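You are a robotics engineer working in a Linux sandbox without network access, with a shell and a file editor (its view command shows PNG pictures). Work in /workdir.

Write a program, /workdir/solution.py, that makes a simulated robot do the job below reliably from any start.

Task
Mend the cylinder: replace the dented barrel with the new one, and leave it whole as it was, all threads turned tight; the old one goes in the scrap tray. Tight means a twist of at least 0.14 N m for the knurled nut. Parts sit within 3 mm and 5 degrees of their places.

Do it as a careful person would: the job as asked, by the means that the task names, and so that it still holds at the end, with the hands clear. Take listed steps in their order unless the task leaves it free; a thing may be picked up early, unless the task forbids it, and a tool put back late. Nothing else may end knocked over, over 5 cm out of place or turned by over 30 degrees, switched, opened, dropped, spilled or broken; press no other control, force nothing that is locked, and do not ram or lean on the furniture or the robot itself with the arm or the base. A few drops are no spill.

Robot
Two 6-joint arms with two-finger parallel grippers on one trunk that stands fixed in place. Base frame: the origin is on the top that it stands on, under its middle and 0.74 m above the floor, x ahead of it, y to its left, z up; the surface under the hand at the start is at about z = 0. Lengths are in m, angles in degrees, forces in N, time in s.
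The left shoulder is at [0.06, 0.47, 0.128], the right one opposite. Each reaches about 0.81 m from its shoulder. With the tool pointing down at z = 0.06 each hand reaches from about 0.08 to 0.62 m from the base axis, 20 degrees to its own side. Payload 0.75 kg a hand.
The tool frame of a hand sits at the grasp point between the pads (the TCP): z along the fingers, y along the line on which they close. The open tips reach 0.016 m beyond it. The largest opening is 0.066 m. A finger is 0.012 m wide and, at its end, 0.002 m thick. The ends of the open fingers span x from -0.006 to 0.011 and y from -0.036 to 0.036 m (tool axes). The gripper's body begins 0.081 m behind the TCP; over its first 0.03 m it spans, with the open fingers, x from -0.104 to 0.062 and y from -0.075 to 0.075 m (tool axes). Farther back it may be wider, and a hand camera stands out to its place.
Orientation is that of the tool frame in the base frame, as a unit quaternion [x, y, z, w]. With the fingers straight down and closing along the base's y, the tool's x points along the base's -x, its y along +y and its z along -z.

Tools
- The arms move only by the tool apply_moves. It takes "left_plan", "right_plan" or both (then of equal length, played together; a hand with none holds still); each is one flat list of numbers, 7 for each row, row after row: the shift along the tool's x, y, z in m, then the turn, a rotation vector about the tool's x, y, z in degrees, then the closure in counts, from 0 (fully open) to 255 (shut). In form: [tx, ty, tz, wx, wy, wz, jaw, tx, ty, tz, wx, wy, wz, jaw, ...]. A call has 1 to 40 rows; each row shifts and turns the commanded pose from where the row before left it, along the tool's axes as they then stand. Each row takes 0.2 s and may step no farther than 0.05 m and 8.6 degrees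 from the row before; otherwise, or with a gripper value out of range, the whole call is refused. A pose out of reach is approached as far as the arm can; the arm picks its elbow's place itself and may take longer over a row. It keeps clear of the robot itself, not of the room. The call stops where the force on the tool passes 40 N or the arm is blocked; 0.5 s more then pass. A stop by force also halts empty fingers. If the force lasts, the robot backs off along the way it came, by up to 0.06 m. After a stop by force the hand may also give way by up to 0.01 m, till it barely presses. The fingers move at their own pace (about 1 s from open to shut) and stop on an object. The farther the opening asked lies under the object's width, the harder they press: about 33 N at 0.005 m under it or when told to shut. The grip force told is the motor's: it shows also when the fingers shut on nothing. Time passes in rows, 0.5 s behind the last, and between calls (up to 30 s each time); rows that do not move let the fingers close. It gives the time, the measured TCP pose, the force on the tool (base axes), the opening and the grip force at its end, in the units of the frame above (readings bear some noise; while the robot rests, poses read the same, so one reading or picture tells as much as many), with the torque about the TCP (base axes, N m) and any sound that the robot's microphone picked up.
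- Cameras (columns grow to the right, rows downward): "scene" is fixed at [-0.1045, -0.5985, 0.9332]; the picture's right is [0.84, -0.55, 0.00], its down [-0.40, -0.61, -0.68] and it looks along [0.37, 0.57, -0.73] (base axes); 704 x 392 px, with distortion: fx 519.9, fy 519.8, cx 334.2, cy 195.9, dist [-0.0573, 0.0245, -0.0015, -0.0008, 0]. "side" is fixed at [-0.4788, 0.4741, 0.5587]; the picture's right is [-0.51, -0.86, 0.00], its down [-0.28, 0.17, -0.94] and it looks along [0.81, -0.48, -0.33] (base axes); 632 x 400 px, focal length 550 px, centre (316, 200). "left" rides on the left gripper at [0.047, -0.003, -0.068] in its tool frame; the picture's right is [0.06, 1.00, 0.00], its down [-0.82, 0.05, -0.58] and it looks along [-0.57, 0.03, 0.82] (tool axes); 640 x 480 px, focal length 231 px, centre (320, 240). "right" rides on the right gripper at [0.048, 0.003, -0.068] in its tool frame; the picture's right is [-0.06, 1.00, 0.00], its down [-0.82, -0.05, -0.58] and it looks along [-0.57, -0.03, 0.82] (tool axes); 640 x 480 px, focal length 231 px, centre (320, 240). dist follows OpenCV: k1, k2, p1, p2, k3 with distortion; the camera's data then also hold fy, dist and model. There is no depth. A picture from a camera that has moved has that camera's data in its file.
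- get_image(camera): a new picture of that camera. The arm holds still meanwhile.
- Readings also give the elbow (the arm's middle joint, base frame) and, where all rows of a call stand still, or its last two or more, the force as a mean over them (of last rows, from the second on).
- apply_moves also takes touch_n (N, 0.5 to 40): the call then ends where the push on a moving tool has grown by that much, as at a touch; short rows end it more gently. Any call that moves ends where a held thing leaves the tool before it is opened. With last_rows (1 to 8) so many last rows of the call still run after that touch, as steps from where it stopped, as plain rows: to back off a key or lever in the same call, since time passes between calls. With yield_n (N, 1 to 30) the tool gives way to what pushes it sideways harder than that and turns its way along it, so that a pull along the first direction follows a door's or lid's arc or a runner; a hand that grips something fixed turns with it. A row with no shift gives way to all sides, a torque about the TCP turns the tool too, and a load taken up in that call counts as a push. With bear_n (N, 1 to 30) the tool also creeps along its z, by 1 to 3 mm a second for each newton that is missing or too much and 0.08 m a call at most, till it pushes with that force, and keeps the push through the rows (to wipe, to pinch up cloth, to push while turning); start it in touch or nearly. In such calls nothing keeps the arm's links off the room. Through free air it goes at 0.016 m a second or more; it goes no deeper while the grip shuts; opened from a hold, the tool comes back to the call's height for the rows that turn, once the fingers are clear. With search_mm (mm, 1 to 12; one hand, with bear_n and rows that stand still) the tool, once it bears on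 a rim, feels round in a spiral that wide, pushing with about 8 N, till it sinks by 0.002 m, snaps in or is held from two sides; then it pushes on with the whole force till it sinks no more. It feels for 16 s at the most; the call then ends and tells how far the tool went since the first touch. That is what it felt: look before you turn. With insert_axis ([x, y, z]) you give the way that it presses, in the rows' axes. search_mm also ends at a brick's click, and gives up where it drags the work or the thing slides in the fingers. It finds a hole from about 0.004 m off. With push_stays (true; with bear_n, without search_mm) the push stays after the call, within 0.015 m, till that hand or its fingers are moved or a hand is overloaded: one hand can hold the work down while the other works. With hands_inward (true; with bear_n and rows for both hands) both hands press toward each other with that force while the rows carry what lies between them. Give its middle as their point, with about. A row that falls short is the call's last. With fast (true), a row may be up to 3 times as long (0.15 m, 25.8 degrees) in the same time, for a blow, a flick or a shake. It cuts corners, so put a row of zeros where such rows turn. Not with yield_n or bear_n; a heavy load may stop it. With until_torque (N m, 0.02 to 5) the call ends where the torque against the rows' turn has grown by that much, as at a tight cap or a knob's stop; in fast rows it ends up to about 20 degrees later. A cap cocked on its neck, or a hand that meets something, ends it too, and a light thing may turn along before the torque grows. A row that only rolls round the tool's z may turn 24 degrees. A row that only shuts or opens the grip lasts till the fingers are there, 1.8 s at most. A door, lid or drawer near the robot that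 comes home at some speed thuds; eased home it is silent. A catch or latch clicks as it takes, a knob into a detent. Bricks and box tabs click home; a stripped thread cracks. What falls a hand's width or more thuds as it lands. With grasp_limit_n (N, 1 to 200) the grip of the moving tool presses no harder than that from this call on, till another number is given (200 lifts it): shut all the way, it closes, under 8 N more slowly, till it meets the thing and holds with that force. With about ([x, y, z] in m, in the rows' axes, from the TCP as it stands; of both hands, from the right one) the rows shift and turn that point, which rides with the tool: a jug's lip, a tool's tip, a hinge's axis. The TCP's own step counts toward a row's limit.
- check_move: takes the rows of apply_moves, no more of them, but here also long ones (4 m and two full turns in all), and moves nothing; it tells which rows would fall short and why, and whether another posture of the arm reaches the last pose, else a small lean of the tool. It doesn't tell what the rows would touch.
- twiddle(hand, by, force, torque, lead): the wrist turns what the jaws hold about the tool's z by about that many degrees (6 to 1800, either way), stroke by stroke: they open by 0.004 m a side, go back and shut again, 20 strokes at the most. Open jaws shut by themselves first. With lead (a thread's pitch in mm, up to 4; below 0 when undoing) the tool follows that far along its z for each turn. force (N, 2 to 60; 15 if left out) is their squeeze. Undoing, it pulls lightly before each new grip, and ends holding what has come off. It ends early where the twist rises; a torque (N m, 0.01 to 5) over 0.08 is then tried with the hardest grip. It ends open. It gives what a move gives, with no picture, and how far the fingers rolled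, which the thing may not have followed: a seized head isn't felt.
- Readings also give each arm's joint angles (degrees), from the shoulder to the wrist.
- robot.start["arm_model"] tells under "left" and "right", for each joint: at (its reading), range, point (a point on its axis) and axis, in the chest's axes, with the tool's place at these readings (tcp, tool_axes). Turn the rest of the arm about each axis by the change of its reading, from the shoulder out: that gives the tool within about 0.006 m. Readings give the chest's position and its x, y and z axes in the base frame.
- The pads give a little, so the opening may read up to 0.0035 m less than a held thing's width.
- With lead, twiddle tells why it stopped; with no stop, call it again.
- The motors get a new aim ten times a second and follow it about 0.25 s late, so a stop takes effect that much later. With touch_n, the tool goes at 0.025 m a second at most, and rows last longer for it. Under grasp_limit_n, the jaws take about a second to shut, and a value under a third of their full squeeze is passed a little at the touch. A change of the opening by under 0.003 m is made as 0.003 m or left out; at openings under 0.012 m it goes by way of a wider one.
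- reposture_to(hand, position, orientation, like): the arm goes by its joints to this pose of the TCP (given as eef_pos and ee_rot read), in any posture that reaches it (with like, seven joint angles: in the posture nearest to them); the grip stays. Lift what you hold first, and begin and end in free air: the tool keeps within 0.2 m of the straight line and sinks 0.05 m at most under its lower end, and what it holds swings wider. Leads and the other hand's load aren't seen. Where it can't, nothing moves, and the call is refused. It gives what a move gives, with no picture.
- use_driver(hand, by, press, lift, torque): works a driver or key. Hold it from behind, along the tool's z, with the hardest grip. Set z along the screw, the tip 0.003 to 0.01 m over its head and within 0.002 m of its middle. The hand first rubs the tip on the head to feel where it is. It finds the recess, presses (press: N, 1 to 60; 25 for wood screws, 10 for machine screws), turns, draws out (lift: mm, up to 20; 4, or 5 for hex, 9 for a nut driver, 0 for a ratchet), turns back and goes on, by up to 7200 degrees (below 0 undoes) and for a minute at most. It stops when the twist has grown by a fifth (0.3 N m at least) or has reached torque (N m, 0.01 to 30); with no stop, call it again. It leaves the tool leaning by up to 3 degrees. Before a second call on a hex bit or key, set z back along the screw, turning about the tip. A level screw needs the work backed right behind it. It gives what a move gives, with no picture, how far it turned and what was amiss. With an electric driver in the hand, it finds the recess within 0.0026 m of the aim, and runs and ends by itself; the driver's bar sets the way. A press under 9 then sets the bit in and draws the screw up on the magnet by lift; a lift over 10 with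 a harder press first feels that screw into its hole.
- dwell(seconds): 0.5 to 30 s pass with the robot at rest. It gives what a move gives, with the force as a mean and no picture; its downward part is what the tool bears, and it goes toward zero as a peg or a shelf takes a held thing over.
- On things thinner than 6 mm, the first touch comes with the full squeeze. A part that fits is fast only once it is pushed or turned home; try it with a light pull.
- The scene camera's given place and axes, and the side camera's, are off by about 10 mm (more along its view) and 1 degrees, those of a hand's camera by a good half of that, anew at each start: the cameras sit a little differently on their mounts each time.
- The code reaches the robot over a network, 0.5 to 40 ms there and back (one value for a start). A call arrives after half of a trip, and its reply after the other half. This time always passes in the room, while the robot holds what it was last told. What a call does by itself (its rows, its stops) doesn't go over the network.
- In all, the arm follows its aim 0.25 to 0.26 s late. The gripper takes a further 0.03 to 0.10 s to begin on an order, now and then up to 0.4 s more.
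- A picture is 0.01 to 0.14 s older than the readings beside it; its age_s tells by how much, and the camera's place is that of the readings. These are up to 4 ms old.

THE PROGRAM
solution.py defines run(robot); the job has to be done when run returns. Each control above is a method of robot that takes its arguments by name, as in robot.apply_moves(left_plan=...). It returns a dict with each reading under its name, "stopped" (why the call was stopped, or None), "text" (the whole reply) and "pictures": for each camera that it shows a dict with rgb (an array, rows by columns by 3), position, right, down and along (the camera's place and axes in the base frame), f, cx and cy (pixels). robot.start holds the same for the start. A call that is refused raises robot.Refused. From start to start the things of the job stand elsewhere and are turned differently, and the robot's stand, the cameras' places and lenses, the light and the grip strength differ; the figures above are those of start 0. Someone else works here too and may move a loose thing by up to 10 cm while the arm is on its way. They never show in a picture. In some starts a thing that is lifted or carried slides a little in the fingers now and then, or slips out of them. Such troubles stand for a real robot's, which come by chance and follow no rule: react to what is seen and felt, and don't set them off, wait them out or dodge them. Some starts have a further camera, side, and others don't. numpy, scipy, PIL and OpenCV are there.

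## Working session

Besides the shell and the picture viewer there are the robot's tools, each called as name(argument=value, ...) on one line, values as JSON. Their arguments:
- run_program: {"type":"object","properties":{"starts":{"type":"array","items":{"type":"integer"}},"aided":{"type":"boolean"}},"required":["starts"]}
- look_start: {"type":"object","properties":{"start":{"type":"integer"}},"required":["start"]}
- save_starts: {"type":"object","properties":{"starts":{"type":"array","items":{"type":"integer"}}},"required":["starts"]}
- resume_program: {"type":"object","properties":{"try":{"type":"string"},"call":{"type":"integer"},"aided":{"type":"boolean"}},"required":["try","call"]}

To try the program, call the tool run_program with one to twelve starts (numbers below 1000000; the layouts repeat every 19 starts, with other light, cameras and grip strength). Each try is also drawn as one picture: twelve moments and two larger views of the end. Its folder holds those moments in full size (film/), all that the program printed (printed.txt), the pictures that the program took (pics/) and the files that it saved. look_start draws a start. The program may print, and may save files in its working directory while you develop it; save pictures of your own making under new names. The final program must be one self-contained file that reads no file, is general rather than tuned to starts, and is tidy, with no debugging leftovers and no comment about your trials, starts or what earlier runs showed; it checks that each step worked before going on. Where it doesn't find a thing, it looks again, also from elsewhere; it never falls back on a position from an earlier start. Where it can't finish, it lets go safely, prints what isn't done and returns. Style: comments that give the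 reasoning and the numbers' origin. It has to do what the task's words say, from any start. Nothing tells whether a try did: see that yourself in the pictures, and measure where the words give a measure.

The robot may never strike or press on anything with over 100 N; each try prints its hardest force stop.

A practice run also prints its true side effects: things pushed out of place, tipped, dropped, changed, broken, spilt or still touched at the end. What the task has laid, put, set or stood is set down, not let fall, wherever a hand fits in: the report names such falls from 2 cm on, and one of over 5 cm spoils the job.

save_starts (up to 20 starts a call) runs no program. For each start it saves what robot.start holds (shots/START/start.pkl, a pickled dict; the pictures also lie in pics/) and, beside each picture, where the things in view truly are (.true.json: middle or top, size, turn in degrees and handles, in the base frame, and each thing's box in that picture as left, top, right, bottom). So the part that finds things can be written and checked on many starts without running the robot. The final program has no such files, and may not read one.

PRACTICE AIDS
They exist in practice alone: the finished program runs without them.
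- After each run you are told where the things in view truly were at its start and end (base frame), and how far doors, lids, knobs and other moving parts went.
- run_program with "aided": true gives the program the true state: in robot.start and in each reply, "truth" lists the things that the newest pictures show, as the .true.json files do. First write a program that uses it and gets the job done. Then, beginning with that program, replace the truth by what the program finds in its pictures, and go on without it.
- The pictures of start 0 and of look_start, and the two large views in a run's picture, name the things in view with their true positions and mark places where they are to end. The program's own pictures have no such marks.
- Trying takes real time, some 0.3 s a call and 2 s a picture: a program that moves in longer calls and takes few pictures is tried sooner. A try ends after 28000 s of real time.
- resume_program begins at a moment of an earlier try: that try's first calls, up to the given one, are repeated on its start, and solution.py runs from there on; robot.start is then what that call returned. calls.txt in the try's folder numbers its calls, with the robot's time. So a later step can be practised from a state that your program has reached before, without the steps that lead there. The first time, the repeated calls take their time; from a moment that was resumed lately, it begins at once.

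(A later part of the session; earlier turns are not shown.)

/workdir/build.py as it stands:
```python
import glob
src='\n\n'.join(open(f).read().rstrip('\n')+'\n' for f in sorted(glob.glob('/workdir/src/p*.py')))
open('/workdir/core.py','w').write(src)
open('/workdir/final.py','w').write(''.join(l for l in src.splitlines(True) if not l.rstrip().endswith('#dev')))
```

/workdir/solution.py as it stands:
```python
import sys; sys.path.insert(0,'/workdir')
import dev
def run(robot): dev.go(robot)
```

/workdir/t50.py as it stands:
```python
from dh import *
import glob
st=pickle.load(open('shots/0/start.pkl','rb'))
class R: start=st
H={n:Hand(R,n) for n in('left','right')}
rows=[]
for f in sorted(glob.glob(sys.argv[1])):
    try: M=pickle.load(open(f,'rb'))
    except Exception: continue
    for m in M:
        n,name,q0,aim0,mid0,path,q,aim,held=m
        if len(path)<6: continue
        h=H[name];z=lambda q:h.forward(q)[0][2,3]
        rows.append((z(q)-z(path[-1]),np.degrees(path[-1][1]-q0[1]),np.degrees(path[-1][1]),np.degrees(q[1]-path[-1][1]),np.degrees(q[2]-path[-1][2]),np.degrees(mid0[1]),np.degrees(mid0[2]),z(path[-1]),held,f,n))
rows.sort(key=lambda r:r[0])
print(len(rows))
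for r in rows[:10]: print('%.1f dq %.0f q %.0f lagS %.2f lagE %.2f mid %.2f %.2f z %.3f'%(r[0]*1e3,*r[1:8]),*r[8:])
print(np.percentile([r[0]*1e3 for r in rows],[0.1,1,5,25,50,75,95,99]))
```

run_program(starts=[224,225,226,227,228,229,230,231,232,233,234,235], aided=true)

```text
start 224: the program ran to its end; ended at 1374 s after 812 calls; force stops 0; side effects: none; picture: runs/053_start224/film.png
truly, at the start (base frame, m): new barrel middle [0.299, -0.003, 0.035], turned -100.0 degrees; end cover middle [0.165, 0.075, 0.149], turned 90.0 degrees; knurled nut middle [0.188, 0.052, 0.17], turned 90.0 degrees; knurled nut middle [0.142, 0.052, 0.17], turned 90.0 degrees; knurled nut middle [0.188, 0.098, 0.17], turned 90.0 degrees; knurled nut middle [0.142, 0.098, 0.17], turned 90.0 degrees; dented barrel middle [0.165, 0.075, 0.105], turned 90.0 degrees; scrap tray top [0.265, 0.226, 0.004], turned 126.0 degrees; scrap tray middle [0.265, 0.226, 0.018], turned 126.0 degrees; blue parts tray middle [0.145, -0.245, 0.008], turned 90.0 degrees
truly, at the end (base frame, m): new barrel middle [0.165, 0.075, 0.105], turned -127.0 degrees; end cover middle [0.165, 0.075, 0.148], turned 90.0 degrees; knurled nut middle [0.188, 0.052, 0.17], turned -142.0 degrees; knurled nut middle [0.142, 0.052, 0.17], turned -131.0 degrees; knurled nut middle [0.188, 0.098, 0.17], turned -160.0 degrees; knurled nut middle [0.142, 0.098, 0.17], turned -127.0 degrees; dented barrel middle [0.263, 0.226, 0.039], turned 129.0 degrees; scrap tray top [0.265, 0.226, 0.004], turned 126.0 degrees; scrap tray middle [0.265, 0.226, 0.018], turned 126.0 degrees; blue parts tray middle [0.145, -0.245, 0.008], turned 90.0 degrees

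start 225: the program ran to its end; ended at 1350 s after 805 calls; force stops 0; side effects: none; picture: runs/053_start225/film.png
truly, at the start (base frame, m): new barrel middle [0.277, 0.306, 0.035], turned -84.0 degrees; end cover middle [0.235, 0.125, 0.149], turned -90.0 degrees; knurled nut middle [0.212, 0.148, 0.17], turned -90.0 degrees; knurled nut middle [0.258, 0.148, 0.17], turned -90.0 degrees; knurled nut middle [0.212, 0.102, 0.17], turned -90.0 degrees; knurled nut middle [0.258, 0.102, 0.17], turned -90.0 degrees; dented barrel middle [0.235, 0.125, 0.105], turned -90.0 degrees; scrap tray top [0.162, -0.131, 0.004], turned -104.0 degrees; blue parts tray middle [0.255, 0.445, 0.008], turned -90.0 degrees
truly, at the end (base frame, m): new barrel middle [0.235, 0.125, 0.105], turned -138.0 degrees; end cover middle [0.235, 0.125, 0.148], turned -90.0 degrees; knurled nut middle [0.212, 0.148, 0.17], turned 75.0 degrees; knurled nut middle [0.258, 0.148, 0.17], turned 38.0 degrees; knurled nut middle [0.212, 0.102, 0.17], turned 19.0 degrees; knurled nut middle [0.258, 0.102, 0.17], turned 1.0 degrees; dented barrel middle [0.167, -0.135, 0.039], turned -101.0 degrees; scrap tray top [0.162, -0.131, 0.004], turned -104.0 degrees; blue parts tray middle [0.255, 0.445, 0.008], turned -90.0 degrees

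start 226: the program ran to its end; ended at 1408 s after 808 calls; force stops 0; side effects: none; picture: runs/053_start226/film.png
truly, at the start (base frame, m): new barrel middle [0.222, 0.113, 0.035], turned 136.0 degrees; end cover middle [0.185, -0.025, 0.149], turned -90.0 degrees; knurled nut middle [0.162, -0.002, 0.17], turned -90.0 degrees; knurled nut middle [0.208, -0.002, 0.17], turned -90.0 degrees; knurled nut middle [0.162, -0.048, 0.17], turned -90.0 degrees; knurled nut middle [0.208, -0.048, 0.17], turned -90.0 degrees; dented barrel middle [0.185, -0.025, 0.105], turned -90.0 degrees; scrap tray top [0.185, -0.199, 0.004], turned -102.0 degrees; scrap tray middle [0.185, -0.199, 0.018], turned -102.0 degrees; blue parts tray middle [0.205, 0.295, 0.008], turned -90.0 degrees; leaflet middle [0.464, 0.043, 0.133], turned -108.0 degrees
truly, at the end (base frame, m): new barrel middle [0.185, -0.026, 0.105], turned 112.0 degrees; end cover middle [0.185, -0.026, 0.148], turned -90.0 degrees; knurled nut middle [0.162, -0.002, 0.17], turned 4.0 degrees; knurled nut middle [0.208, -0.002, 0.17], turned -49.0 degrees; knurled nut middle [0.162, -0.048, 0.17], turned 107.0 degrees; knurled nut middle [0.208, -0.048, 0.17], turned 40.0 degrees; dented barrel middle [0.186, -0.197, 0.039], turned -114.0 degrees; scrap tray top [0.186, -0.198, 0.004], turned -102.0 degrees; blue parts tray middle [0.205, 0.295, 0.008], turned -90.0 degrees; scrap tray middle [0.186, -0.198, 0.018], turned -102.0 degrees

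start 227: the program ran to its end; ended at 1484 s after 881 calls; force stops 0; side effects: none; picture: runs/053_start227/film.png
truly, at the start (base frame, m): new barrel middle [0.154, 0.081, 0.035], turned 99.0 degrees; end cover middle [0.235, 0.125, 0.149], turned -90.0 degrees; knurled nut middle [0.212, 0.148, 0.17], turned -90.0 degrees; knurled nut middle [0.258, 0.148, 0.17], turned -90.0 degrees; knurled nut middle [0.212, 0.102, 0.17], turned -90.0 degrees; knurled nut middle [0.258, 0.102, 0.17], turned -90.0 degrees; dented barrel middle [0.235, 0.125, 0.105], turned -90.0 degrees; scrap tray top [0.139, -0.108, 0.004], turned -92.0 degrees; leaflet middle [0.485, 0.219, 0.133], turned -78.0 degrees; blue parts tray middle [0.255, 0.445, 0.008], turned -90.0 degrees
truly, at the end (base frame, m): new barrel middle [0.235, 0.125, 0.105], turned 24.0 degrees; end cover middle [0.235, 0.125, 0.148], turned -90.0 degrees; knurled nut middle [0.212, 0.148, 0.17], turned 35.0 degrees; knurled nut middle [0.258, 0.148, 0.17], turned 45.0 degrees; knurled nut middle [0.212, 0.102, 0.17], turned 46.0 degrees; knurled nut middle [0.258, 0.102, 0.17], turned 30.0 degrees; dented barrel middle [0.141, -0.108, 0.039], turned -124.0 degrees; scrap tray top [0.139, -0.108, 0.004], turned -92.0 degrees; blue parts tray middle [0.255, 0.445, 0.008], turned -90.0 degrees; leaflet middle [0.485, 0.219, 0.133], turned -78.0 degrees
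447 the nut 1 is not where it was; looking again

start 228: the program ran to its end; ended at 1355 s after 816 calls; force stops 0; side effects: none; picture: runs/053_start228/film.png
truly, at the start (base frame, m): new barrel middle [0.325, 0.144, 0.035], turned -49.0 degrees; end cover middle [0.235, 0.075, 0.149], turned -90.0 degrees; knurled nut middle [0.212, 0.098, 0.17], turned -90.0 degrees; knurled nut middle [0.258, 0.098, 0.17], turned -90.0 degrees; knurled nut middle [0.212, 0.052, 0.17], turned -90.0 degrees; knurled nut middle [0.258, 0.052, 0.17], turned -90.0 degrees; dented barrel middle [0.235, 0.075, 0.105], turned -90.0 degrees; scrap tray top [0.319, -0.163, 0.004], turned -79.0 degrees; leaflet middle [0.512, 0.198, 0.133], turned -83.0 degrees; blue parts tray middle [0.255, 0.395, 0.008], turned -90.0 degrees; scrap tray middle [0.319, -0.163, 0.018], turned -79.0 degrees
truly, at the end (base frame, m): new barrel middle [0.235, 0.075, 0.105], turned -136.0 degrees; end cover middle [0.234, 0.075, 0.148], turned -90.0 degrees; knurled nut middle [0.212, 0.098, 0.17], turned 26.0 degrees; knurled nut middle [0.258, 0.098, 0.17], turned 26.0 degrees; knurled nut middle [0.212, 0.052, 0.17], turned 51.0 degrees; knurled nut middle [0.258, 0.052, 0.17], turned 23.0 degrees; dented barrel middle [0.318, -0.162, 0.039], turned -175.0 degrees; scrap tray top [0.319, -0.163, 0.004], turned -79.0 degrees; blue parts tray middle [0.256, 0.395, 0.008], turned -90.0 degrees; leaflet middle [0.512, 0.198, 0.133], turned -83.0 degrees; scrap tray middle [0.319, -0.163, 0.018], turned -79.0 degrees

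start 229: the program ran to its end; ended at 1394 s after 830 calls; force stops 0; side effects: none; picture: runs/053_start229/film.png
truly, at the start (base frame, m): new barrel middle [0.35, 0.018, 0.035], turned 38.0 degrees; end cover middle [0.235, 0.125, 0.149], turned -90.0 degrees; knurled nut middle [0.212, 0.148, 0.17], turned -90.0 degrees; knurled nut middle [0.258, 0.148, 0.17], turned -90.0 degrees; knurled nut middle [0.212, 0.102, 0.17], turned -90.0 degrees; knurled nut middle [0.258, 0.102, 0.17], turned -90.0 degrees; dented barrel middle [0.235, 0.125, 0.105], turned -90.0 degrees; scrap tray top [0.182, -0.144, 0.004], turned -91.0 degrees; blue parts tray middle [0.255, 0.445, 0.008], turned -90.0 degrees; leaflet middle [0.578, 0.113, 0.133], turned -74.0 degrees
truly, at the end (base frame, m): new barrel middle [0.235, 0.125, 0.105], turned 5.0 degrees; end cover middle [0.235, 0.125, 0.148], turned -90.0 degrees; knurled nut middle [0.212, 0.148, 0.17], turned 18.0 degrees; knurled nut middle [0.258, 0.148, 0.17], turned 31.0 degrees; knurled nut middle [0.212, 0.102, 0.17], turned 21.0 degrees; knurled nut middle [0.258, 0.102, 0.17], turned -31.0 degrees; dented barrel middle [0.182, -0.145, 0.039], turned -91.0 degrees; scrap tray top [0.182, -0.144, 0.004], turned -91.0 degrees; blue parts tray middle [0.255, 0.445, 0.008], turned -90.0 degrees
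367 the end cover is not where it was; looking again

start 230: the program ran to its end; ended at 1511 s after 980 calls; force stops 0; side effects: none; picture: runs/053_start230/film.png
truly, at the start (base frame, m): new barrel middle [0.234, 0.165, 0.035], turned 92.0 degrees; end cover middle [0.235, 0.025, 0.149], turned -90.0 degrees; knurled nut middle [0.212, 0.048, 0.17], turned -90.0 degrees; knurled nut middle [0.258, 0.048, 0.17], turned -90.0 degrees; knurled nut middle [0.212, 0.002, 0.17], turned -90.0 degrees; knurled nut middle [0.258, 0.002, 0.17], turned -90.0 degrees; dented barrel middle [0.235, 0.025, 0.105], turned -90.0 degrees; scrap tray top [0.236, -0.212, 0.004], turned -100.0 degrees; scrap tray middle [0.236, -0.212, 0.018], turned -100.0 degrees; blue parts tray middle [0.255, 0.345, 0.008], turned -90.0 degrees; leaflet middle [0.577, 0.093, 0.133], turned -74.0 degrees
truly, at the end (base frame, m): new barrel middle [0.235, 0.024, 0.105], turned 53.0 degrees; end cover middle [0.236, 0.024, 0.148], turned -90.0 degrees; knurled nut middle [0.212, 0.048, 0.17], turned 35.0 degrees; knurled nut middle [0.258, 0.048, 0.17], turned 23.0 degrees; knurled nut middle [0.212, 0.002, 0.17], turned 24.0 degrees; knurled nut middle [0.258, 0.002, 0.17], turned 22.0 degrees; dented barrel middle [0.238, -0.212, 0.039], turned -124.0 degrees; scrap tray top [0.237, -0.211, 0.004], turned -100.0 degrees; blue parts tray middle [0.256, 0.345, 0.008], turned -90.0 degrees; scrap tray middle [0.237, -0.211, 0.018], turned -100.0 degrees

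start 231: the program ran to its end; ended at 1440 s after 847 calls; force stops 0; side effects: none; picture: runs/053_start231/film.png
truly, at the start (base frame, m): new barrel middle [0.149, 0.111, 0.035], turned -29.0 degrees; end cover middle [0.235, 0.125, 0.149], turned -90.0 degrees; knurled nut middle [0.212, 0.148, 0.17], turned -90.0 degrees; knurled nut middle [0.258, 0.148, 0.17], turned -90.0 degrees; knurled nut middle [0.212, 0.102, 0.17], turned -90.0 degrees; knurled nut middle [0.258, 0.102, 0.17], turned -90.0 degrees; dented barrel middle [0.235, 0.125, 0.105], turned -90.0 degrees; scrap tray top [0.237, -0.172, 0.004], turned -123.0 degrees; blue parts tray middle [0.255, 0.445, 0.008], turned -90.0 degrees; leaflet middle [0.524, 0.049, 0.133], turned -82.0 degrees; scrap tray middle [0.237, -0.172, 0.018], turned -123.0 degrees
truly, at the end (base frame, m): new barrel middle [0.235, 0.124, 0.105], turned 26.0 degrees; end cover middle [0.235, 0.125, 0.148], turned -90.0 degrees; knurled nut middle [0.212, 0.148, 0.17], turned -18.0 degrees; knurled nut middle [0.258, 0.148, 0.17], turned -63.0 degrees; knurled nut middle [0.212, 0.102, 0.17], turned 36.0 degrees; knurled nut middle [0.258, 0.102, 0.17], turned 27.0 degrees; dented barrel middle [0.246, -0.176, 0.039], turned 15.0 degrees; scrap tray top [0.237, -0.172, 0.004], turned -123.0 degrees; blue parts tray middle [0.255, 0.445, 0.008], turned -90.0 degrees; scrap tray middle [0.237, -0.172, 0.018], turned -123.0 degrees
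334 the new barrel is not where it was; looking again

start 232: the program ran to its end; ended at 1494 s after 911 calls; force stops 0; side effects: none; picture: runs/053_start232/film.png
truly, at the start (base frame, m): new barrel middle [0.29, 0.124, 0.035], turned -133.0 degrees; end cover middle [0.185, -0.025, 0.149], turned -90.0 degrees; knurled nut middle [0.162, -0.002, 0.17], turned -90.0 degrees; knurled nut middle [0.208, -0.002, 0.17], turned -90.0 degrees; knurled nut middle [0.162, -0.048, 0.17], turned -90.0 degrees; knurled nut middle [0.208, -0.048, 0.17], turned -90.0 degrees; dented barrel middle [0.185, -0.025, 0.105], turned -90.0 degrees; scrap tray top [0.089, -0.203, 0.004], turned -96.0 degrees; leaflet middle [0.484, -0.139, 0.133], turned -88.0 degrees; scrap tray middle [0.089, -0.203, 0.018], turned -96.0 degrees; blue parts tray middle [0.205, 0.295, 0.008], turned -90.0 degrees
truly, at the end (base frame, m): new barrel middle [0.185, -0.026, 0.105], turned -166.0 degrees; end cover middle [0.185, -0.026, 0.148], turned -90.0 degrees; knurled nut middle [0.162, -0.002, 0.17], turned -8.0 degrees; knurled nut middle [0.208, -0.002, 0.17], turned -20.0 degrees; knurled nut middle [0.162, -0.048, 0.17], turned 23.0 degrees; knurled nut middle [0.208, -0.048, 0.17], turned 90.0 degrees; dented barrel middle [0.089, -0.204, 0.039], turned -57.0 degrees; scrap tray top [0.09, -0.202, 0.004], turned -96.0 degrees; blue parts tray middle [0.205, 0.295, 0.008], turned -90.0 degrees; leaflet middle [0.484, -0.139, 0.133], turned -88.0 degrees
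730 the nut 4 is not where it was; looking again

start 233: the program ran to its end; ended at 1356 s after 799 calls; force stops 0; side effects: none; picture: runs/053_start233/film.png
truly, at the start (base frame, m): new barrel middle [0.374, 0.068, 0.035], turned 3.0 degrees; end cover middle [0.235, 0.125, 0.149], turned -90.0 degrees; knurled nut middle [0.212, 0.148, 0.17], turned -90.0 degrees; knurled nut middle [0.258, 0.148, 0.17], turned -90.0 degrees; knurled nut middle [0.212, 0.102, 0.17], turned -90.0 degrees; knurled nut middle [0.258, 0.102, 0.17], turned -90.0 degrees; dented barrel middle [0.235, 0.125, 0.105], turned -90.0 degrees; scrap tray top [0.139, -0.159, 0.004], turned -87.0 degrees; leaflet middle [0.587, 0.13, 0.133], turned -91.0 degrees; blue parts tray middle [0.255, 0.445, 0.008], turned -90.0 degrees
truly, at the end (base frame, m): new barrel middle [0.235, 0.125, 0.105], turned -36.0 degrees; end cover middle [0.235, 0.124, 0.148], turned -90.0 degrees; knurled nut middle [0.212, 0.148, 0.17], turned -61.0 degrees; knurled nut middle [0.258, 0.148, 0.17], turned 39.0 degrees; knurled nut middle [0.212, 0.102, 0.17], turned 57.0 degrees; knurled nut middle [0.258, 0.102, 0.17], turned 32.0 degrees; dented barrel middle [0.138, -0.161, 0.039], turned -30.0 degrees; scrap tray top [0.139, -0.159, 0.004], turned -87.0 degrees; blue parts tray middle [0.256, 0.445, 0.008], turned -90.0 degrees

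start 234: the program ran to its end; ended at 1356 s after 794 calls; force stops 0; side effects: none; picture: runs/053_start234/film.png
truly, at the start (base frame, m): new barrel middle [0.045, 0.178, 0.035], turned -60.0 degrees; end cover middle [0.235, 0.125, 0.149], turned -90.0 degrees; knurled nut middle [0.212, 0.148, 0.17], turned -90.0 degrees; knurled nut middle [0.258, 0.148, 0.17], turned -90.0 degrees; knurled nut middle [0.212, 0.102, 0.17], turned -90.0 degrees; knurled nut middle [0.258, 0.102, 0.17], turned -90.0 degrees; dented barrel middle [0.235, 0.125, 0.105], turned -90.0 degrees; scrap tray top [0.174, -0.162, 0.004], turned -94.0 degrees; leaflet middle [0.503, 0.181, 0.133], turned -107.0 degrees; blue parts tray middle [0.255, 0.445, 0.008], turned -90.0 degrees
truly, at the end (base frame, m): new barrel middle [0.235, 0.125, 0.105], turned -69.0 degrees; end cover middle [0.235, 0.124, 0.148], turned -90.0 degrees; knurled nut middle [0.212, 0.148, 0.17], turned 33.0 degrees; knurled nut middle [0.258, 0.148, 0.17], turned 34.0 degrees; knurled nut middle [0.212, 0.102, 0.17], turned 34.0 degrees; knurled nut middle [0.258, 0.102, 0.17], turned -16.0 degrees; dented barrel middle [0.17, -0.162, 0.039], turned -103.0 degrees; scrap tray top [0.174, -0.162, 0.004], turned -94.0 degrees; blue parts tray middle [0.256, 0.445, 0.008], turned -90.0 degrees; leaflet middle [0.503, 0.181, 0.133], turned -107.0 degrees

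start 235: the program ran to its end; ended at 1402 s after 814 calls; force stops 0; side effects: none; picture: runs/053_start235/film.png
truly, at the start (base frame, m): new barrel middle [0.133, 0.097, 0.035], turned 112.0 degrees; end cover middle [0.235, 0.025, 0.149], turned -90.0 degrees; knurled nut middle [0.212, 0.048, 0.17], turned -90.0 degrees; knurled nut middle [0.258, 0.048, 0.17], turned -90.0 degrees; knurled nut middle [0.212, 0.002, 0.17], turned -90.0 degrees; knurled nut middle [0.258, 0.002, 0.17], turned -90.0 degrees; dented barrel middle [0.235, 0.025, 0.105], turned -90.0 degrees; scrap tray top [0.25, -0.25, 0.004], turned -77.0 degrees; scrap tray middle [0.25, -0.25, 0.018], turned -77.0 degrees; blue parts tray middle [0.255, 0.345, 0.008], turned -90.0 degrees; leaflet middle [0.595, 0.107, 0.133], turned -99.0 degrees
truly, at the end (base frame, m): new barrel middle [0.235, 0.025, 0.105], turned 122.0 degrees; end cover middle [0.235, 0.025, 0.148], turned -90.0 degrees; knurled nut middle [0.212, 0.048, 0.17], turned -57.0 degrees; knurled nut middle [0.258, 0.048, 0.17], turned 59.0 degrees; knurled nut middle [0.212, 0.002, 0.17], turned 1.0 degrees; knurled nut middle [0.258, 0.002, 0.17], turned 11.0 degrees; dented barrel middle [0.253, -0.248, 0.039], turned -132.0 degrees; scrap tray top [0.251, -0.249, 0.004], turned -77.0 degrees; blue parts tray middle [0.256, 0.344, 0.008], turned -90.0 degrees; scrap tray middle [0.251, -0.249, 0.018], turned -77.0 degrees
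```

```bash
cd /workdir && sed -i "s#glob.glob('runs/04\[6-9\]_\*/moves.pkl')+glob.glob('runs/05\*/moves.pkl')#glob.glob(sys.argv[1])#; s/rows\[:30\]/rows[:10]/" t50.py && python3 t50.py 'runs/053*/moves.pkl'; for r in 046 053; do echo $r; grep -h "settle False" runs/${r}_*/log.txt | wc -l; grep -h "threaded False" runs/${r}_*/log.txt | wc -l; grep -h "threaded True" runs/${r}_*/log.txt | wc -l; grep -h "tighten False" runs/${r}_*/log.txt | wc -l; done; grep -c "settle" runs/053_*/log.txt
```

```text
850
-8.1 dq 50 q 36 lagS 0.31 lagE 0.78 mid 0.94 -0.95 z 0.252 True runs/053_start229/moves.pkl 305
-4.7 dq 55 q 41 lagS 0.13 lagE 0.62 mid 0.39 -0.77 z 0.202 True runs/053_start234/moves.pkl 302
-4.5 dq 53 q 24 lagS 0.25 lagE 0.44 mid 0.47 -0.46 z 0.213 True runs/053_start235/moves.pkl 658
-4.3 dq -3 q 33 lagS 0.39 lagE 0.15 mid 0.26 -0.70 z 0.145 True runs/053_start233/moves.pkl 346
-4.2 dq -1 q 6 lagS 0.23 lagE 0.51 mid 0.09 -0.45 z 0.205 True runs/053_start233/moves.pkl 273
-4.0 dq -20 q -20 lagS -0.12 lagE 0.90 mid 0.00 0.00 z 0.320 False runs/053_start233/moves.pkl 5
-3.9 dq 16 q 29 lagS 0.33 lagE 0.21 mid 0.48 -0.71 z 0.211 False runs/053_start230/moves.pkl 28
-3.9 dq 47 q 26 lagS 0.49 lagE -0.12 mid 0.53 -0.33 z 0.244 False runs/053_start230/moves.pkl 354
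-3.9 dq 0 q 21 lagS -0.03 lagE 0.79 mid 0.42 -1.05 z 0.205 True runs/053_start226/moves.pkl 278
-3.9 dq -35 q -20 lagS -0.53 lagE 1.22 mid -0.80 1.05 z 0.320 False runs/053_start228/moves.pkl 816
[-5.2049 -3.8816 -2.8389 -1.1984 -0.2017  0.6753  2.1316  3.1244]
046
5
3
83
1
053
8
2
84
2
runs/053_start224/log.txt:2
runs/053_start225/log.txt:2
runs/053_start226/log.txt:2
runs/053_start227/log.txt:1
runs/053_start228/log.txt:2
runs/053_start229/log.txt:4
runs/053_start230/log.txt:11
runs/053_start231/log.txt:3
runs/053_start232/log.txt:12
runs/053_start233/log.txt:1
runs/053_start234/log.txt:2
runs/053_start235/log.txt:3
```

```bash
cd /workdir && grep "STEP\|settle\|threaded\|SAY\|tighten" runs/053_start230/log.txt | cut -c1-200
```

```text
26 t58 STEP 0 nut 1 to one side
95 t183 STEP 1 nut 2 to one side
114 t205    settle True 10 [-0.3 0.1 0.8|-0.1 -0.5 0.0]
124 t222    settle True 7 [-0.6 -0.4 0.9|0.1 -0.3 -0.0]
171 t309 STEP 2 nut 3 to one side
234 t424 STEP 3 nut 4 to one side
262 t478    settle True 9 [0.4 0.5 1.2|-0.0 0.6 0.1]
283 t518    settle True 9 [-0.8 0.3 -0.0|-0.1 0.2 -0.0]
310 t552 STEP 4 end cover to one side
350 t599 STEP 5 dented barrel into the scrap tray
389 t651 STEP 6 new barrel onto the cylinder
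418 t688    settle True 8 [-0.4 -0.2 -1.0|0.3 0.1 -0.1]
419 t689   threaded True 11 [1.6 -0.3 95.5|-0.4 0.5 0.0]
427 t698   threaded True 8 [0.2 0.5 31.0|0.1 0.9 -0.1]
438 t709 STEP 7 end cover onto the cylinder
465 t740   threaded True 8 [0.6 0.2 24.6|-0.3 1.1 0.0]
475 t750 STEP 8 nut 1 onto the cylinder
505 t784    settle True 7 [-0.2 0.0 0.9|-0.1 0.5 0.1]
507 t786   threaded True 11 [-1.1 -0.2 6.6|-0.1 1.1 -0.1]
523 t802    settle True 7 [-0.5 -0.3 0.1|0.0 -0.3 0.2]
558 t891   tighten True [0.04 0.1  0.1  0.13 0.14 0.16 0.22 0.21 0.05] 0.0205 32.3
561 t893 STEP 9 nut 2 onto the cylinder
590 t927   threaded False 13 [0.5 0.1 9.3|-0.1 0.4 -0.3]
602 t937    settle True 6 [-0.4 0.0 -0.8|0.1 0.4 0.4]
604 t939   threaded False 11 [0.4 -0.2 9.6|-0.1 0.5 -0.4]
619 t951    settle True 9 [-0.1 0.3 -0.5|0.1 0.1 0.2]
632 t962    settle True 12 [0.2 0.0 -0.5|0.2 -0.1 0.0]
633 t963   threaded True 26 [-1.2 -0.1 6.0|-0.2 0.9 -0.0]
693 t1080   tighten False [0.05 0.01 0.08 0.06 0.05 0.13 0.08 0.09 0.05 0.   0.01 0.14 0.15 0.14 0.19 0.22 0.31] 0.0205 33.0
703 t1094   tighten True [0.22 0.27 0.22 0.13] 0.0205 33.0
706 t1096 STEP 10 nut 3 onto the cylinder
730 t1126   threaded True 7 [-0.5 0.0 6.2|0.0 1.2 0.3]
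784 t1229   tighten True [0.08 0.12 0.11 0.18 0.24 0.28 0.06] 0.0205 32.9
787 t1232 STEP 11 nut 4 onto the cylinder
815 t1265   threaded True 6 [-0.2 -0.1 5.6|0.1 0.2 0.1]
844 t1314    settle True 6 [0.6 -0.2 0.6|-0.0 0.2 -0.0]
869 t1376   tighten True [0.08 0.12 0.11 0.06 0.03 0.06 0.05 0.16 0.19 0.23 0.07] 0.0201 32.6
872 t1378 STEP 12 nut 1 tightened once more
897 t1404   tighten True [0.21 0.17 0.12 0.13 0.03 0.06 0.04 0.11 0.22 0.29 0.13] 0.0205 33.4
900 t1407 STEP 13 nut 2 tightened once more
918 t1426   tighten True [0.16 0.21 0.2  0.06] 0.0205 32.9
921 t1428 STEP 14 nut 3 tightened once more
941 t1449   tighten True [ 0.09  0.06 -0.01 -0.01  0.23  0.27  0.31  0.18] 0.0205 32.5
944 t1452 STEP 15 nut 4 tightened once more
964 t1472   tighten True [0.2  0.23 0.27 0.01] 0.0205 33.5
979 t1506 STEP 16 dented barrel into the scrap tray
```

```bash
cd /workdir && for s in 224 225 226 227 228 229 231 232 233 234 235; do echo == $s; grep "STEP 12\|tighten \(True\|False\)" runs/053_start$s/log.txt | sed 's/.*tighten//; s/.*STEP 12.*/ --/' | cut -c1-130; done; grep -h VERIFY runs/04*/log.txt | cut -c1-170 | head -40; ls runs | grep "^04[0-3]"
```

```text
== 224
 True [0.1  0.12 0.07 0.02 0.09 0.15 0.13 0.18 0.17 0.19 0.23 0.08] 0.0205 32.8
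 True [-0.04  0.01 -0.03 -0.02 -0.05  0.01 -0.01  0.04  0.06  0.04  0.07  0.06  0.05  0.01  0.03  0.09  0.09  0.1   0.15  0.14  0.
 True [0.05 0.11 0.08 0.07 0.16 0.25 0.26 0.05] 0.0205 32.9
 True [0.08 0.12 0.17 0.19 0.29 0.04] 0.0205 33.2
ed once more
 True [0.28 0.22 0.23 0.14] 0.0208 33.2
 True [0.22 0.24 0.25 0.04] 0.0205 33.3
 True [ 0.2   0.18  0.16  0.09  0.05  0.04 -0.07  0.24  0.26  0.26  0.06] 0.0205 33.1
 True [0.03 0.1  0.14 0.19 0.23 0.03] 0.0205 33.2
== 225
 True [0.08 0.08 0.03 0.03 0.01 0.03 0.1  0.13 0.15 0.16 0.21 0.22 0.06] 0.0205 33.4
 True [-0.01 -0.01  0.02 -0.02 -0.02  0.03  0.03  0.07  0.04 -0.02  0.04  0.06  0.08  0.06  0.12  0.1   0.14  0.15  0.17  0.19  0.
 True [0.04 0.14 0.18 0.22 0.19 0.02] 0.0208 33.0
 True [0.03 0.02 0.12 0.14 0.2  0.23 0.03] 0.0205 32.2
ed once more
 True [0.2  0.26 0.31 0.13] 0.0205 32.8
 True [ 0.17  0.14  0.08  0.07  0.03 -0.03  0.13  0.22  0.25  0.05] 0.0205 33.1
 True [-0.04  0.11  0.19  0.27  0.04] 0.0205 32.6
 True [0.2  0.25 0.24 0.14] 0.0205 33.0
== 226
 True [ 0.05  0.11 -0.05 -0.04  0.1   0.13  0.17  0.21  0.22  0.08] 0.0205 32.8
 True [-0.02 -0.01 -0.    0.01  0.03  0.07  0.04  0.08  0.09  0.12  0.12  0.16  0.14  0.17  0.19  0.19  0.24  0.14] 0.0201 33.6
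 True [0.05 0.18 0.23 0.23 0.02] 0.0205 32.8
 True [ 0.06  0.11  0.17  0.13  0.11  0.07  0.04 -0.    0.07  0.15  0.21  0.2   0.04] 0.0205 33.1
ed once more
 True [0.24 0.24 0.29 0.12] 0.0205 32.8
 True [0.26 0.24 0.26 0.04] 0.0205 33.1
 True [0.09 0.09 0.03 0.09 0.16 0.17 0.24 0.1 ] 0.0208 32.9
 True [0.2  0.22 0.28 0.02] 0.0205 32.8
== 227
 True [0.06 0.08 0.12 0.2  0.18 0.14 0.12 0.11 0.08 0.03 0.06 0.12 0.2  0.18 0.23 0.08] 0.0203 33.4
 True [-0.02 -0.05 -0.03  0.01 -0.04 -0.01 -0.05 -0.   -0.    0.01  0.02  0.01  0.04  0.07  0.03  0.04  0.06  0.1   0.07  0.1   0.
 True [0.06 0.09 0.09 0.12 0.14 0.19 0.24 0.02] 0.0203 32.8
 True [0.11 0.15 0.15 0.08 0.04 0.07 0.03 0.15 0.15 0.18 0.23 0.06] 0.0203 32.7
ed once more
 True [0.07 0.03 0.06 0.18 0.23 0.25 0.09] 0.0207 33.3
 True [0.06 0.06 0.04 0.11 0.15 0.18 0.19 0.29 0.05] 0.0203 33.1
 True [0.2  0.17 0.15 0.07 0.06 0.09 0.1  0.14 0.19 0.21 0.23 0.06] 0.0207 32.9
 True [0.23 0.24 0.27 0.06] 0.0203 32.4
== 228
 True [ 0.08  0.09  0.07  0.07 -0.04  0.06  0.14  0.15  0.17  0.26  0.02] 0.0204 32.9
 True [-0.01 -0.03  0.   -0.02  0.04  0.08  0.09  0.08  0.08  0.08  0.07  0.19  0.15  0.16  0.18  0.22  0.06] 0.0204 33.4
 True [ 0.09  0.05 -0.01  0.06  0.09  0.15  0.16  0.2   0.2   0.03] 0.0204 33.0
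 True [0.09 0.13 0.1  0.12 0.06 0.01 0.02 0.07 0.16 0.21 0.23 0.1 ] 0.0204 32.1
ed once more
 True [0.29 0.25 0.21 0.02] 0.0207 33.2
 True [0.2  0.27 0.21 0.02] 0.0204 33.1
 True [0.25 0.25 0.21 0.16] 0.0207 33.1
 True [0.23 0.28 0.25 0.07] 0.0204 33.1
== 229
 True [0.05 0.04 0.06 0.08 0.12 0.07 0.13 0.12 0.17 0.18 0.27 0.06] 0.0204 32.1
 False [-0.01 -0.02 -0.01  0.01  0.02  0.03  0.03  0.06  0.12  0.07  0.11  0.13  0.17  0.14  0.09  0.12 -0.   -0.01  0.07  0.16  0
 True [0.23 0.18 0.16 0.02] 0.0208 31.7
 True [0.14 0.18 0.22 0.24 0.04] 0.0204 31.8
 True [ 0.18  0.1   0.07  0.09  0.06 -0.03  0.12  0.12  0.17  0.22  0.21  0.06] 0.0204 32.0
ed once more
 True [0.16 0.28 0.28 0.09] 0.0204 32.0
 True [0.21 0.24 0.28 0.07] 0.0204 31.9
 True [0.04 0.23 0.3  0.01] 0.0204 31.6
 True [0.24 0.26 0.28 0.15] 0.0204 31.8
== 231
 True [0.08 0.09 0.09 0.14 0.21 0.19 0.17 0.02] 0.0203 32.5
 True [-0.04 -0.01 -0.   -0.02 -0.04  0.02 -0.01  0.02  0.02  0.01  0.04  0.02  0.08  0.11  0.08  0.13  0.03  0.18  0.15  0.2   0.
 True [0.08 0.14 0.12 0.2  0.22 0.3  0.03] 0.0203 33.3
 True [ 0.1   0.13  0.16  0.11  0.09  0.06 -0.    0.02  0.14  0.23  0.18  0.24  0.08] 0.0203 32.7
ed once more
 True [ 0.12  0.12  0.07 -0.09  0.08  0.22  0.27  0.05] 0.0203 33.3
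 True [0.17 0.24 0.22 0.01] 0.0203 32.3
 True [0.12 0.07 0.01 0.05 0.13 0.23 0.3  0.1 ] 0.0203 32.9
 True [0.11 0.22 0.27 0.1 ] 0.0203 32.8
== 232
 True [0.05 0.07 0.13 0.14 0.16 0.19 0.17 0.11 0.22 0.23 0.05] 0.0206 32.9
 True [ 0.   -0.01  0.   -0.02 -0.01  0.01  0.03  0.02  0.03  0.01  0.05  0.03  0.11  0.1   0.09  0.14  0.14  0.15  0.14  0.22  0.
 True [0.04 0.08 0.12 0.19 0.16 0.23 0.1 ] 0.0204 32.9
 True [0.05 0.12 0.13 0.22 0.2  0.17 0.01] 0.0209 32.9
ed once more
 True [0.22 0.16 0.13 0.11 0.04 0.02 0.08 0.17 0.33 0.07] 0.0204 33.4
 True [0.23 0.22 0.22 0.02] 0.0204 33.2
 True [0.05 0.07 0.04 0.05 0.15 0.19 0.29 0.03] 0.0204 33.0
 True [0.02 0.07 0.24 0.26 0.03] 0.0204 32.9
== 233
 True [-0.03  0.06  0.13  0.17  0.16  0.19  0.21  0.07] 0.0203 32.8
 True [-0.03 -0.03  0.02  0.1   0.05  0.07  0.09  0.04  0.07  0.09  0.07  0.15  0.13  0.19  0.24  0.03] 0.0206 33.1
 True [0.07 0.03 0.02 0.05 0.06 0.17 0.21 0.15 0.22 0.08] 0.0204 33.4
 True [0.07 0.03 0.06 0.09 0.11 0.18 0.21 0.23 0.03] 0.0203 32.9
ed once more
 True [0.2  0.2  0.14 0.13 0.04 0.1  0.06 0.13 0.19 0.37 0.05] 0.0204 32.9
 True [0.11 0.1  0.06 0.   0.07 0.11 0.21 0.25 0.06] 0.0203 33.6
 True [0.2  0.23 0.14 0.01] 0.0209 33.4
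 True [0.16 0.16 0.11 0.1  0.09 0.03 0.08 0.16 0.24 0.26 0.08] 0.0204 33.1
== 234
 True [0.06 0.07 0.19 0.18 0.18 0.2  0.03] 0.0204 33.1
 True [-0.04 -0.03 -0.02 -0.01  0.05  0.    0.02  0.01  0.11  0.09  0.11  0.09  0.13  0.03  0.05  0.02  0.    0.03  0.19  0.22  0.
 True [0.11 0.09 0.04 0.01 0.05 0.18 0.16 0.23 0.03] 0.0204 33.0
 True [0.09 0.09 0.13 0.11 0.21 0.26 0.05] 0.0204 32.7
ed once more
 True [0.17 0.13 0.11 0.06 0.05 0.1  0.2  0.25 0.28 0.05] 0.0204 33.0
 True [0.2  0.2  0.23 0.03] 0.0208 33.2
 True [ 0.2   0.17  0.15  0.09 -0.    0.02  0.08  0.16  0.27  0.26  0.11] 0.0204 33.0
 True [ 0.09  0.02  0.03 -0.05  0.23  0.2   0.23  0.16] 0.0204 33.8
== 235
 True [0.08 0.07 0.12 0.15 0.16 0.2  0.24 0.01] 0.0202 33.3
 True [-0.02 -0.02 -0.03 -0.01  0.05  0.04  0.05  0.06  0.04  0.03  0.04  0.08  0.09  0.06  0.06  0.02  0.04  0.11  0.13  0.15  0.
 True [0.13 0.13 0.11 0.19 0.25 0.24 0.06] 0.0202 32.7
 True [0.11 0.14 0.18 0.21 0.2  0.02] 0.0202 33.3
ed once more
 True [0.13 0.1  0.08 0.03 0.04 0.1  0.27 0.3  0.08] 0.0205 32.8
 True [0.2  0.19 0.19 0.01] 0.0208 32.4
 True [0.14 0.09 0.08 0.03 0.08 0.18 0.22 0.29 0.18] 0.0205 33.4
 True [0.05 0.08 0.16 0.26 0.31 0.14] 0.0205 33.0
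903 t1521 VERIFY nut 1 idle 0.009 0.24/0 0.21/0 0.20/0 0.18/0 0.13/0 0.07/0 0.16/0 0.23/1 0.35/1 0.40/1 0.35/2 0.35/2 0.34/2 0.14/2 0.17/2 0.19/3
930 t1548 VERIFY nut 2 idle 0.017 0.28/0 0.30/3 0.29/4
973 t1582 VERIFY nut 3 idle 0.030 0.31/1 0.26/1 0.26/2 0.21/2 0.15/2 0.13/2 0.08/2 0.18/2 0.22/2 0.33/3 0.41/5
1013 t1617 VERIFY nut 4 idle 0.010 0.18/1 0.17/1 0.17/1 0.14/1 0.14/1 0.19/1 0.28/2 0.32/3 0.39/5
942 t1592 VERIFY nut 1 idle 0.027 0.32/0 0.32/1 0.26/1 0.28/1 0.24/1 0.19/2 0.16/2 0.15/2 0.12/2 0.20/2 0.27/2 0.34/2 0.32/3 0.32/3 0.26/3 0.25/3
971 t1619 VERIFY nut 2 idle 0.011 0.12/0 0.28/1 0.30/3 0.36/5
1023 t1660 VERIFY nut 3 idle 0.001 0.24/0 0.20/0 0.16/1 0.10/1 0.11/1 0.18/1 0.25/1 0.28/1 0.32/2 0.30/2 0.30/3 0.13/3 0.11/3 0.16/3 0.22/3 0.24/4
1055 t1688 VERIFY nut 4 idle 0.008 0.17/0 0.24/0 0.26/1 0.36/2 0.32/4
843 t1496 VERIFY nut 1 idle 0.008 0.26/0 0.27/0 0.18/0 0.15/1 0.12/1 0.17/1 0.27/1 0.35/1 0.43/2 0.40/2 0.38/3 0.37/3 0.16/4
871 t1522 VERIFY nut 2 idle 0.007 0.15/0 0.09/0 0.25/1 0.34/3 0.36/5
912 t1557 VERIFY nut 3 idle 0.010 0.22/0 0.15/0 0.14/0 0.08/0 0.17/1 0.28/1 0.30/1 0.34/3 0.37/4
942 t1584 VERIFY nut 4 idle 0.003 0.32/1 0.34/1 0.26/3 0.42/3 0.34/4
1098 t1870 VERIFY nut 1 idle 0.016 0.09/0 0.20/0 0.27/0 0.36/0 0.37/0 0.35/1 0.34/1 0.32/1 0.13/2 0.11/2 0.20/2 0.27/2 0.28/2 0.28/2 0.20/3 0.10/3
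1127 t1896 VERIFY nut 2 idle 0.025 0.15/0 0.19/1 0.22/2 0.27/4
1175 t1934 VERIFY nut 3 idle 0.024 0.23/0 0.24/0 0.18/1 0.13/1 0.13/1 0.05/1 0.25/1 0.35/1 0.33/2 0.39/2 0.35/3 0.30/3 0.22/4
1220 t1968 VERIFY nut 4 idle 0.003 0.09/0 0.13/0 0.22/0 0.26/0 0.26/1 0.36/1 0.33/2 0.34/3 0.15/3 0.15/3 0.16/3 0.25/3 0.27/4
868 t1456 VERIFY nut 1 idle 0.024 0.18/0 0.18/0 0.08/0 0.13/0 0.23/0 0.28/1 0.29/1 0.33/2 0.30/2 0.27/2 0.19/3 0.20/3 0.19/3 0.16/3 0.15/3 0.22/3
893 t1480 VERIFY nut 2 idle 0.013 0.22/0 0.31/2 0.31/4
941 t1517 VERIFY nut 3 idle 0.013 0.21/0 0.20/0 0.19/0 0.10/0 0.12/1 0.18/1 0.30/1 0.30/2 0.28/2 0.33/3 0.29/3 0.18/3 0.16/3 0.19/4
988 t1554 VERIFY nut 4 idle 0.004 0.30/0 0.28/0 0.17/1 0.18/1 0.11/1 0.11/1 0.09/1 0.20/2 0.27/2 0.33/2 0.36/3 0.25/3 0.32/4
1111 t1921 VERIFY nut 1 idle 0.007 0.21/0 0.33/0 0.32/1 0.32/1 0.30/1 0.22/1 0.19/2 0.11/2 0.11/2 0.13/2 0.23/2 0.27/2 0.34/2 0.31/2 0.30/3 0.25/3
1154 t1965 VERIFY nut 2 idle 0.005 0.28/1 0.20/1 0.15/1 0.11/1 0.10/1 0.10/2 0.22/2 0.26/2 0.35/3 0.33/4
1196 t1998 VERIFY nut 3 idle 0.010 0.18/1 0.23/1 0.30/1 0.31/2 0.33/2 0.25/3 0.16/3 0.16/3 0.19/3 0.18/3 0.24/4
1235 t2032 VERIFY nut 4 idle 0.010 0.20/0 0.23/0 0.30/1 0.33/2 0.29/3 0.30/3 0.34/4
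1068 t1738 VERIFY nut 1 idle -0.009 0.17/1 0.12/1 0.16/1 0.23/1 0.24/1 0.39/1 0.33/1 0.31/2 0.25/2 0.19/2 0.18/2 0.14/2 0.10/2 0.19/2 0.28/2 0.36/3
1097 t1765 VERIFY nut 2 idle 0.010 0.28/2 0.24/3 0.21/3 0.21/3 0.20/4
1145 t1812 VERIFY nut 3 idle 0.010 0.19/0 0.02/0 0.11/0 0.17/0 0.18/1 0.24/1 0.30/1 0.34/2 0.28/2 0.27/3 0.08/3 0.15/3 0.17/3 0.22/4
1180 t1850 VERIFY nut 4 idle 0.023 0.15/0 0.11/0 0.12/0 0.18/0 0.24/1 0.37/2 0.34/4
923 t1594 VERIFY nut 1 idle 0.024 0.25/0 0.26/0 0.28/0 0.16/0 0.19/0 0.01/0 0.13/0 0.19/1 0.28/1 0.32/1 0.34/2 0.29/2 0.31/2 0.22/2 0.16/3 0.15/3
948 t1618 VERIFY nut 2 idle 0.015 0.19/2 0.25/5
985 t1651 VERIFY nut 3 idle 0.024 0.17/0 0.13/0 0.10/0 0.21/0 0.23/0 0.37/1 0.44/2 0.42/4
1015 t1678 VERIFY nut 4 idle -0.002 0.15/0 0.22/1 0.31/1 0.35/3 0.38/4
852 t1474 VERIFY nut 1 idle 0.009 0.31/0 0.31/0 0.37/1 0.28/1 0.30/1 0.19/1 0.16/1 0.23/1 0.27/2 0.15/2 0.26/2 0.25/2 0.28/2 0.12/2 0.20/2 0.16/2
881 t1501 VERIFY nut 2 idle 0.016 0.11/0 0.16/0 0.25/1 0.31/4
923 t1535 VERIFY nut 3 idle 0.000 0.20/0 0.17/1 0.06/1 0.16/1 0.19/1 0.20/1 0.25/2 0.32/2 0.36/3 0.31/3 0.26/4
960 t1566 VERIFY nut 4 idle 0.009 0.19/0 0.11/0 0.19/0 0.22/0 0.30/1 0.31/2 0.34/3 0.29/4
933 t1578 VERIFY nut 1 idle 0.020 0.22/0 0.31/1 0.29/1 0.31/2 0.27/2 0.27/3 0.21/3 0.18/3 0.15/3 0.12/3 0.14/3 0.24/3 0.26/4
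971 t1609 VERIFY nut 2 idle 0.006 0.22/1 0.22/2 0.20/2 0.16/3 0.10/3 0.14/3 0.25/3 0.23/4
1017 t1646 VERIFY nut 3 idle 0.016 0.26/1 0.20/1 0.18/1 0.16/1 0.10/1 0.17/1 0.22/1 0.33/2 0.41/2 0.36/3 0.29/3 0.32/4
1045 t1671 VERIFY nut 4 idle 0.005 0.22/1 0.33/1 0.34/3 0.36/3 0.26/4
040_start69
041_start130
041_start131
041_start132
041_start133
041_start134
041_start135
041_start137
041_start141
041_start70
041_start72
041_start74
041_start77
042_start142
042_start143
042_start144
042_start145
042_start146
042_start147
042_start148
042_start149
042_start150
042_start155
042_start157
042_start158
043_start142
```

```bash
cd /workdir && python3 build.py && cp -r src src_053 && cp final.py final_054.py && cp final.py solution.py && python3 -c "import solution" && (python3 -m pyflakes solution.py 2>&1 | head); grep -n -i "#dev\|open(\|pickle\|truth\|trial\|start [0-9]\|run [0-9]\|debug" solution.py; awk 'length>140' solution.py | wc -l; wc -l solution.py; sed -n 1,100p solution.py
```

```text
python3.13: No module named pyflakes
5
2078 solution.py
"""Mend the cylinder: nuts, cover and dented barrel come off, then the new barrel, the cover and the nuts go on.

The parts fit within a millimetre, while the motors' readings are off by many. So all is measured with the hand cameras:
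edge models are fitted to their pictures, and the cylinder, which stands fixed, tells each hand where it truly is.
Every step is checked by sight, by the fingers' opening or by torque, and is tried again after a new look if it has failed.
"""
import math
from contextlib import suppress
from functools import cached_property
from itertools import product

import cv2
import numpy as np
from scipy import linalg, ndimage
from scipy.spatial.transform import Rotation

MM = 0.001
UP = np.array([0.0, 0.0, 1.0])


# ---------------------------------------------------------------- poses

def rot(vec):
    return cv2.Rodrigues(np.asarray(vec, float))[0]


def rotvec(matrix):
    return Rotation.from_matrix(matrix).as_rotvec()


def pose(position=(0, 0, 0), axes=None):
    T = np.eye(4)
    T[:3, 3] = position
    if axes is not None:
        T[:3, :3] = axes
    return T


def spin(degrees):
    return pose(axes=rot(UP * math.radians(degrees)))


def shift(x=0.0, y=0.0, z=0.0):
    return pose((x, y, z))


def inv(T):
    return pose(-T[:3, :3].T @ T[:3, 3], T[:3, :3].T)


def move(T, points):
    return np.asarray(points, float) @ T[:3, :3].T + T[:3, 3]


def twist(d):
    """Six numbers (shift, rotation vector) as a pose."""
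    return pose(d[:3], rot(d[3:]))


def untwist(T):
    return np.r_[T[:3, 3], rotvec(T[:3, :3])]


def wrap(degrees, period=360.0):
    return (degrees + period / 2) % period - period / 2


def heading(T):
    return math.degrees(math.atan2(T[1, 0], T[0, 0]))


def lean(T):
    """Degrees between a pose's z axis and the vertical, either way up."""
    return math.degrees(math.acos(min(1.0, abs(T[2, 2]))))


def tip_of(T):
    """0 for a thing that is nearest to upright, 90 for one on its side, 180 for one on its head."""
    return 90 if lean(T) > 45 else 0 if T[2, 2] > 0 else 180


def about(point, motions):
    """Turns about a point instead of the origin."""
    return pose(point) @ motions @ pose(-point)


def norm(v):
    return float(np.linalg.norm(v))


def first(pair):
    return pair[0]


# ---------------------------------------------------------------- pictures and edge models

def vivid(colours):
    """Colour counts for more than brightness: in the hand's shadow, brass and steel are just as dark as the wood."""
    grey = colours.mean(-1, keepdims=True)
    return grey + 2.5 * (colours - grey)
```

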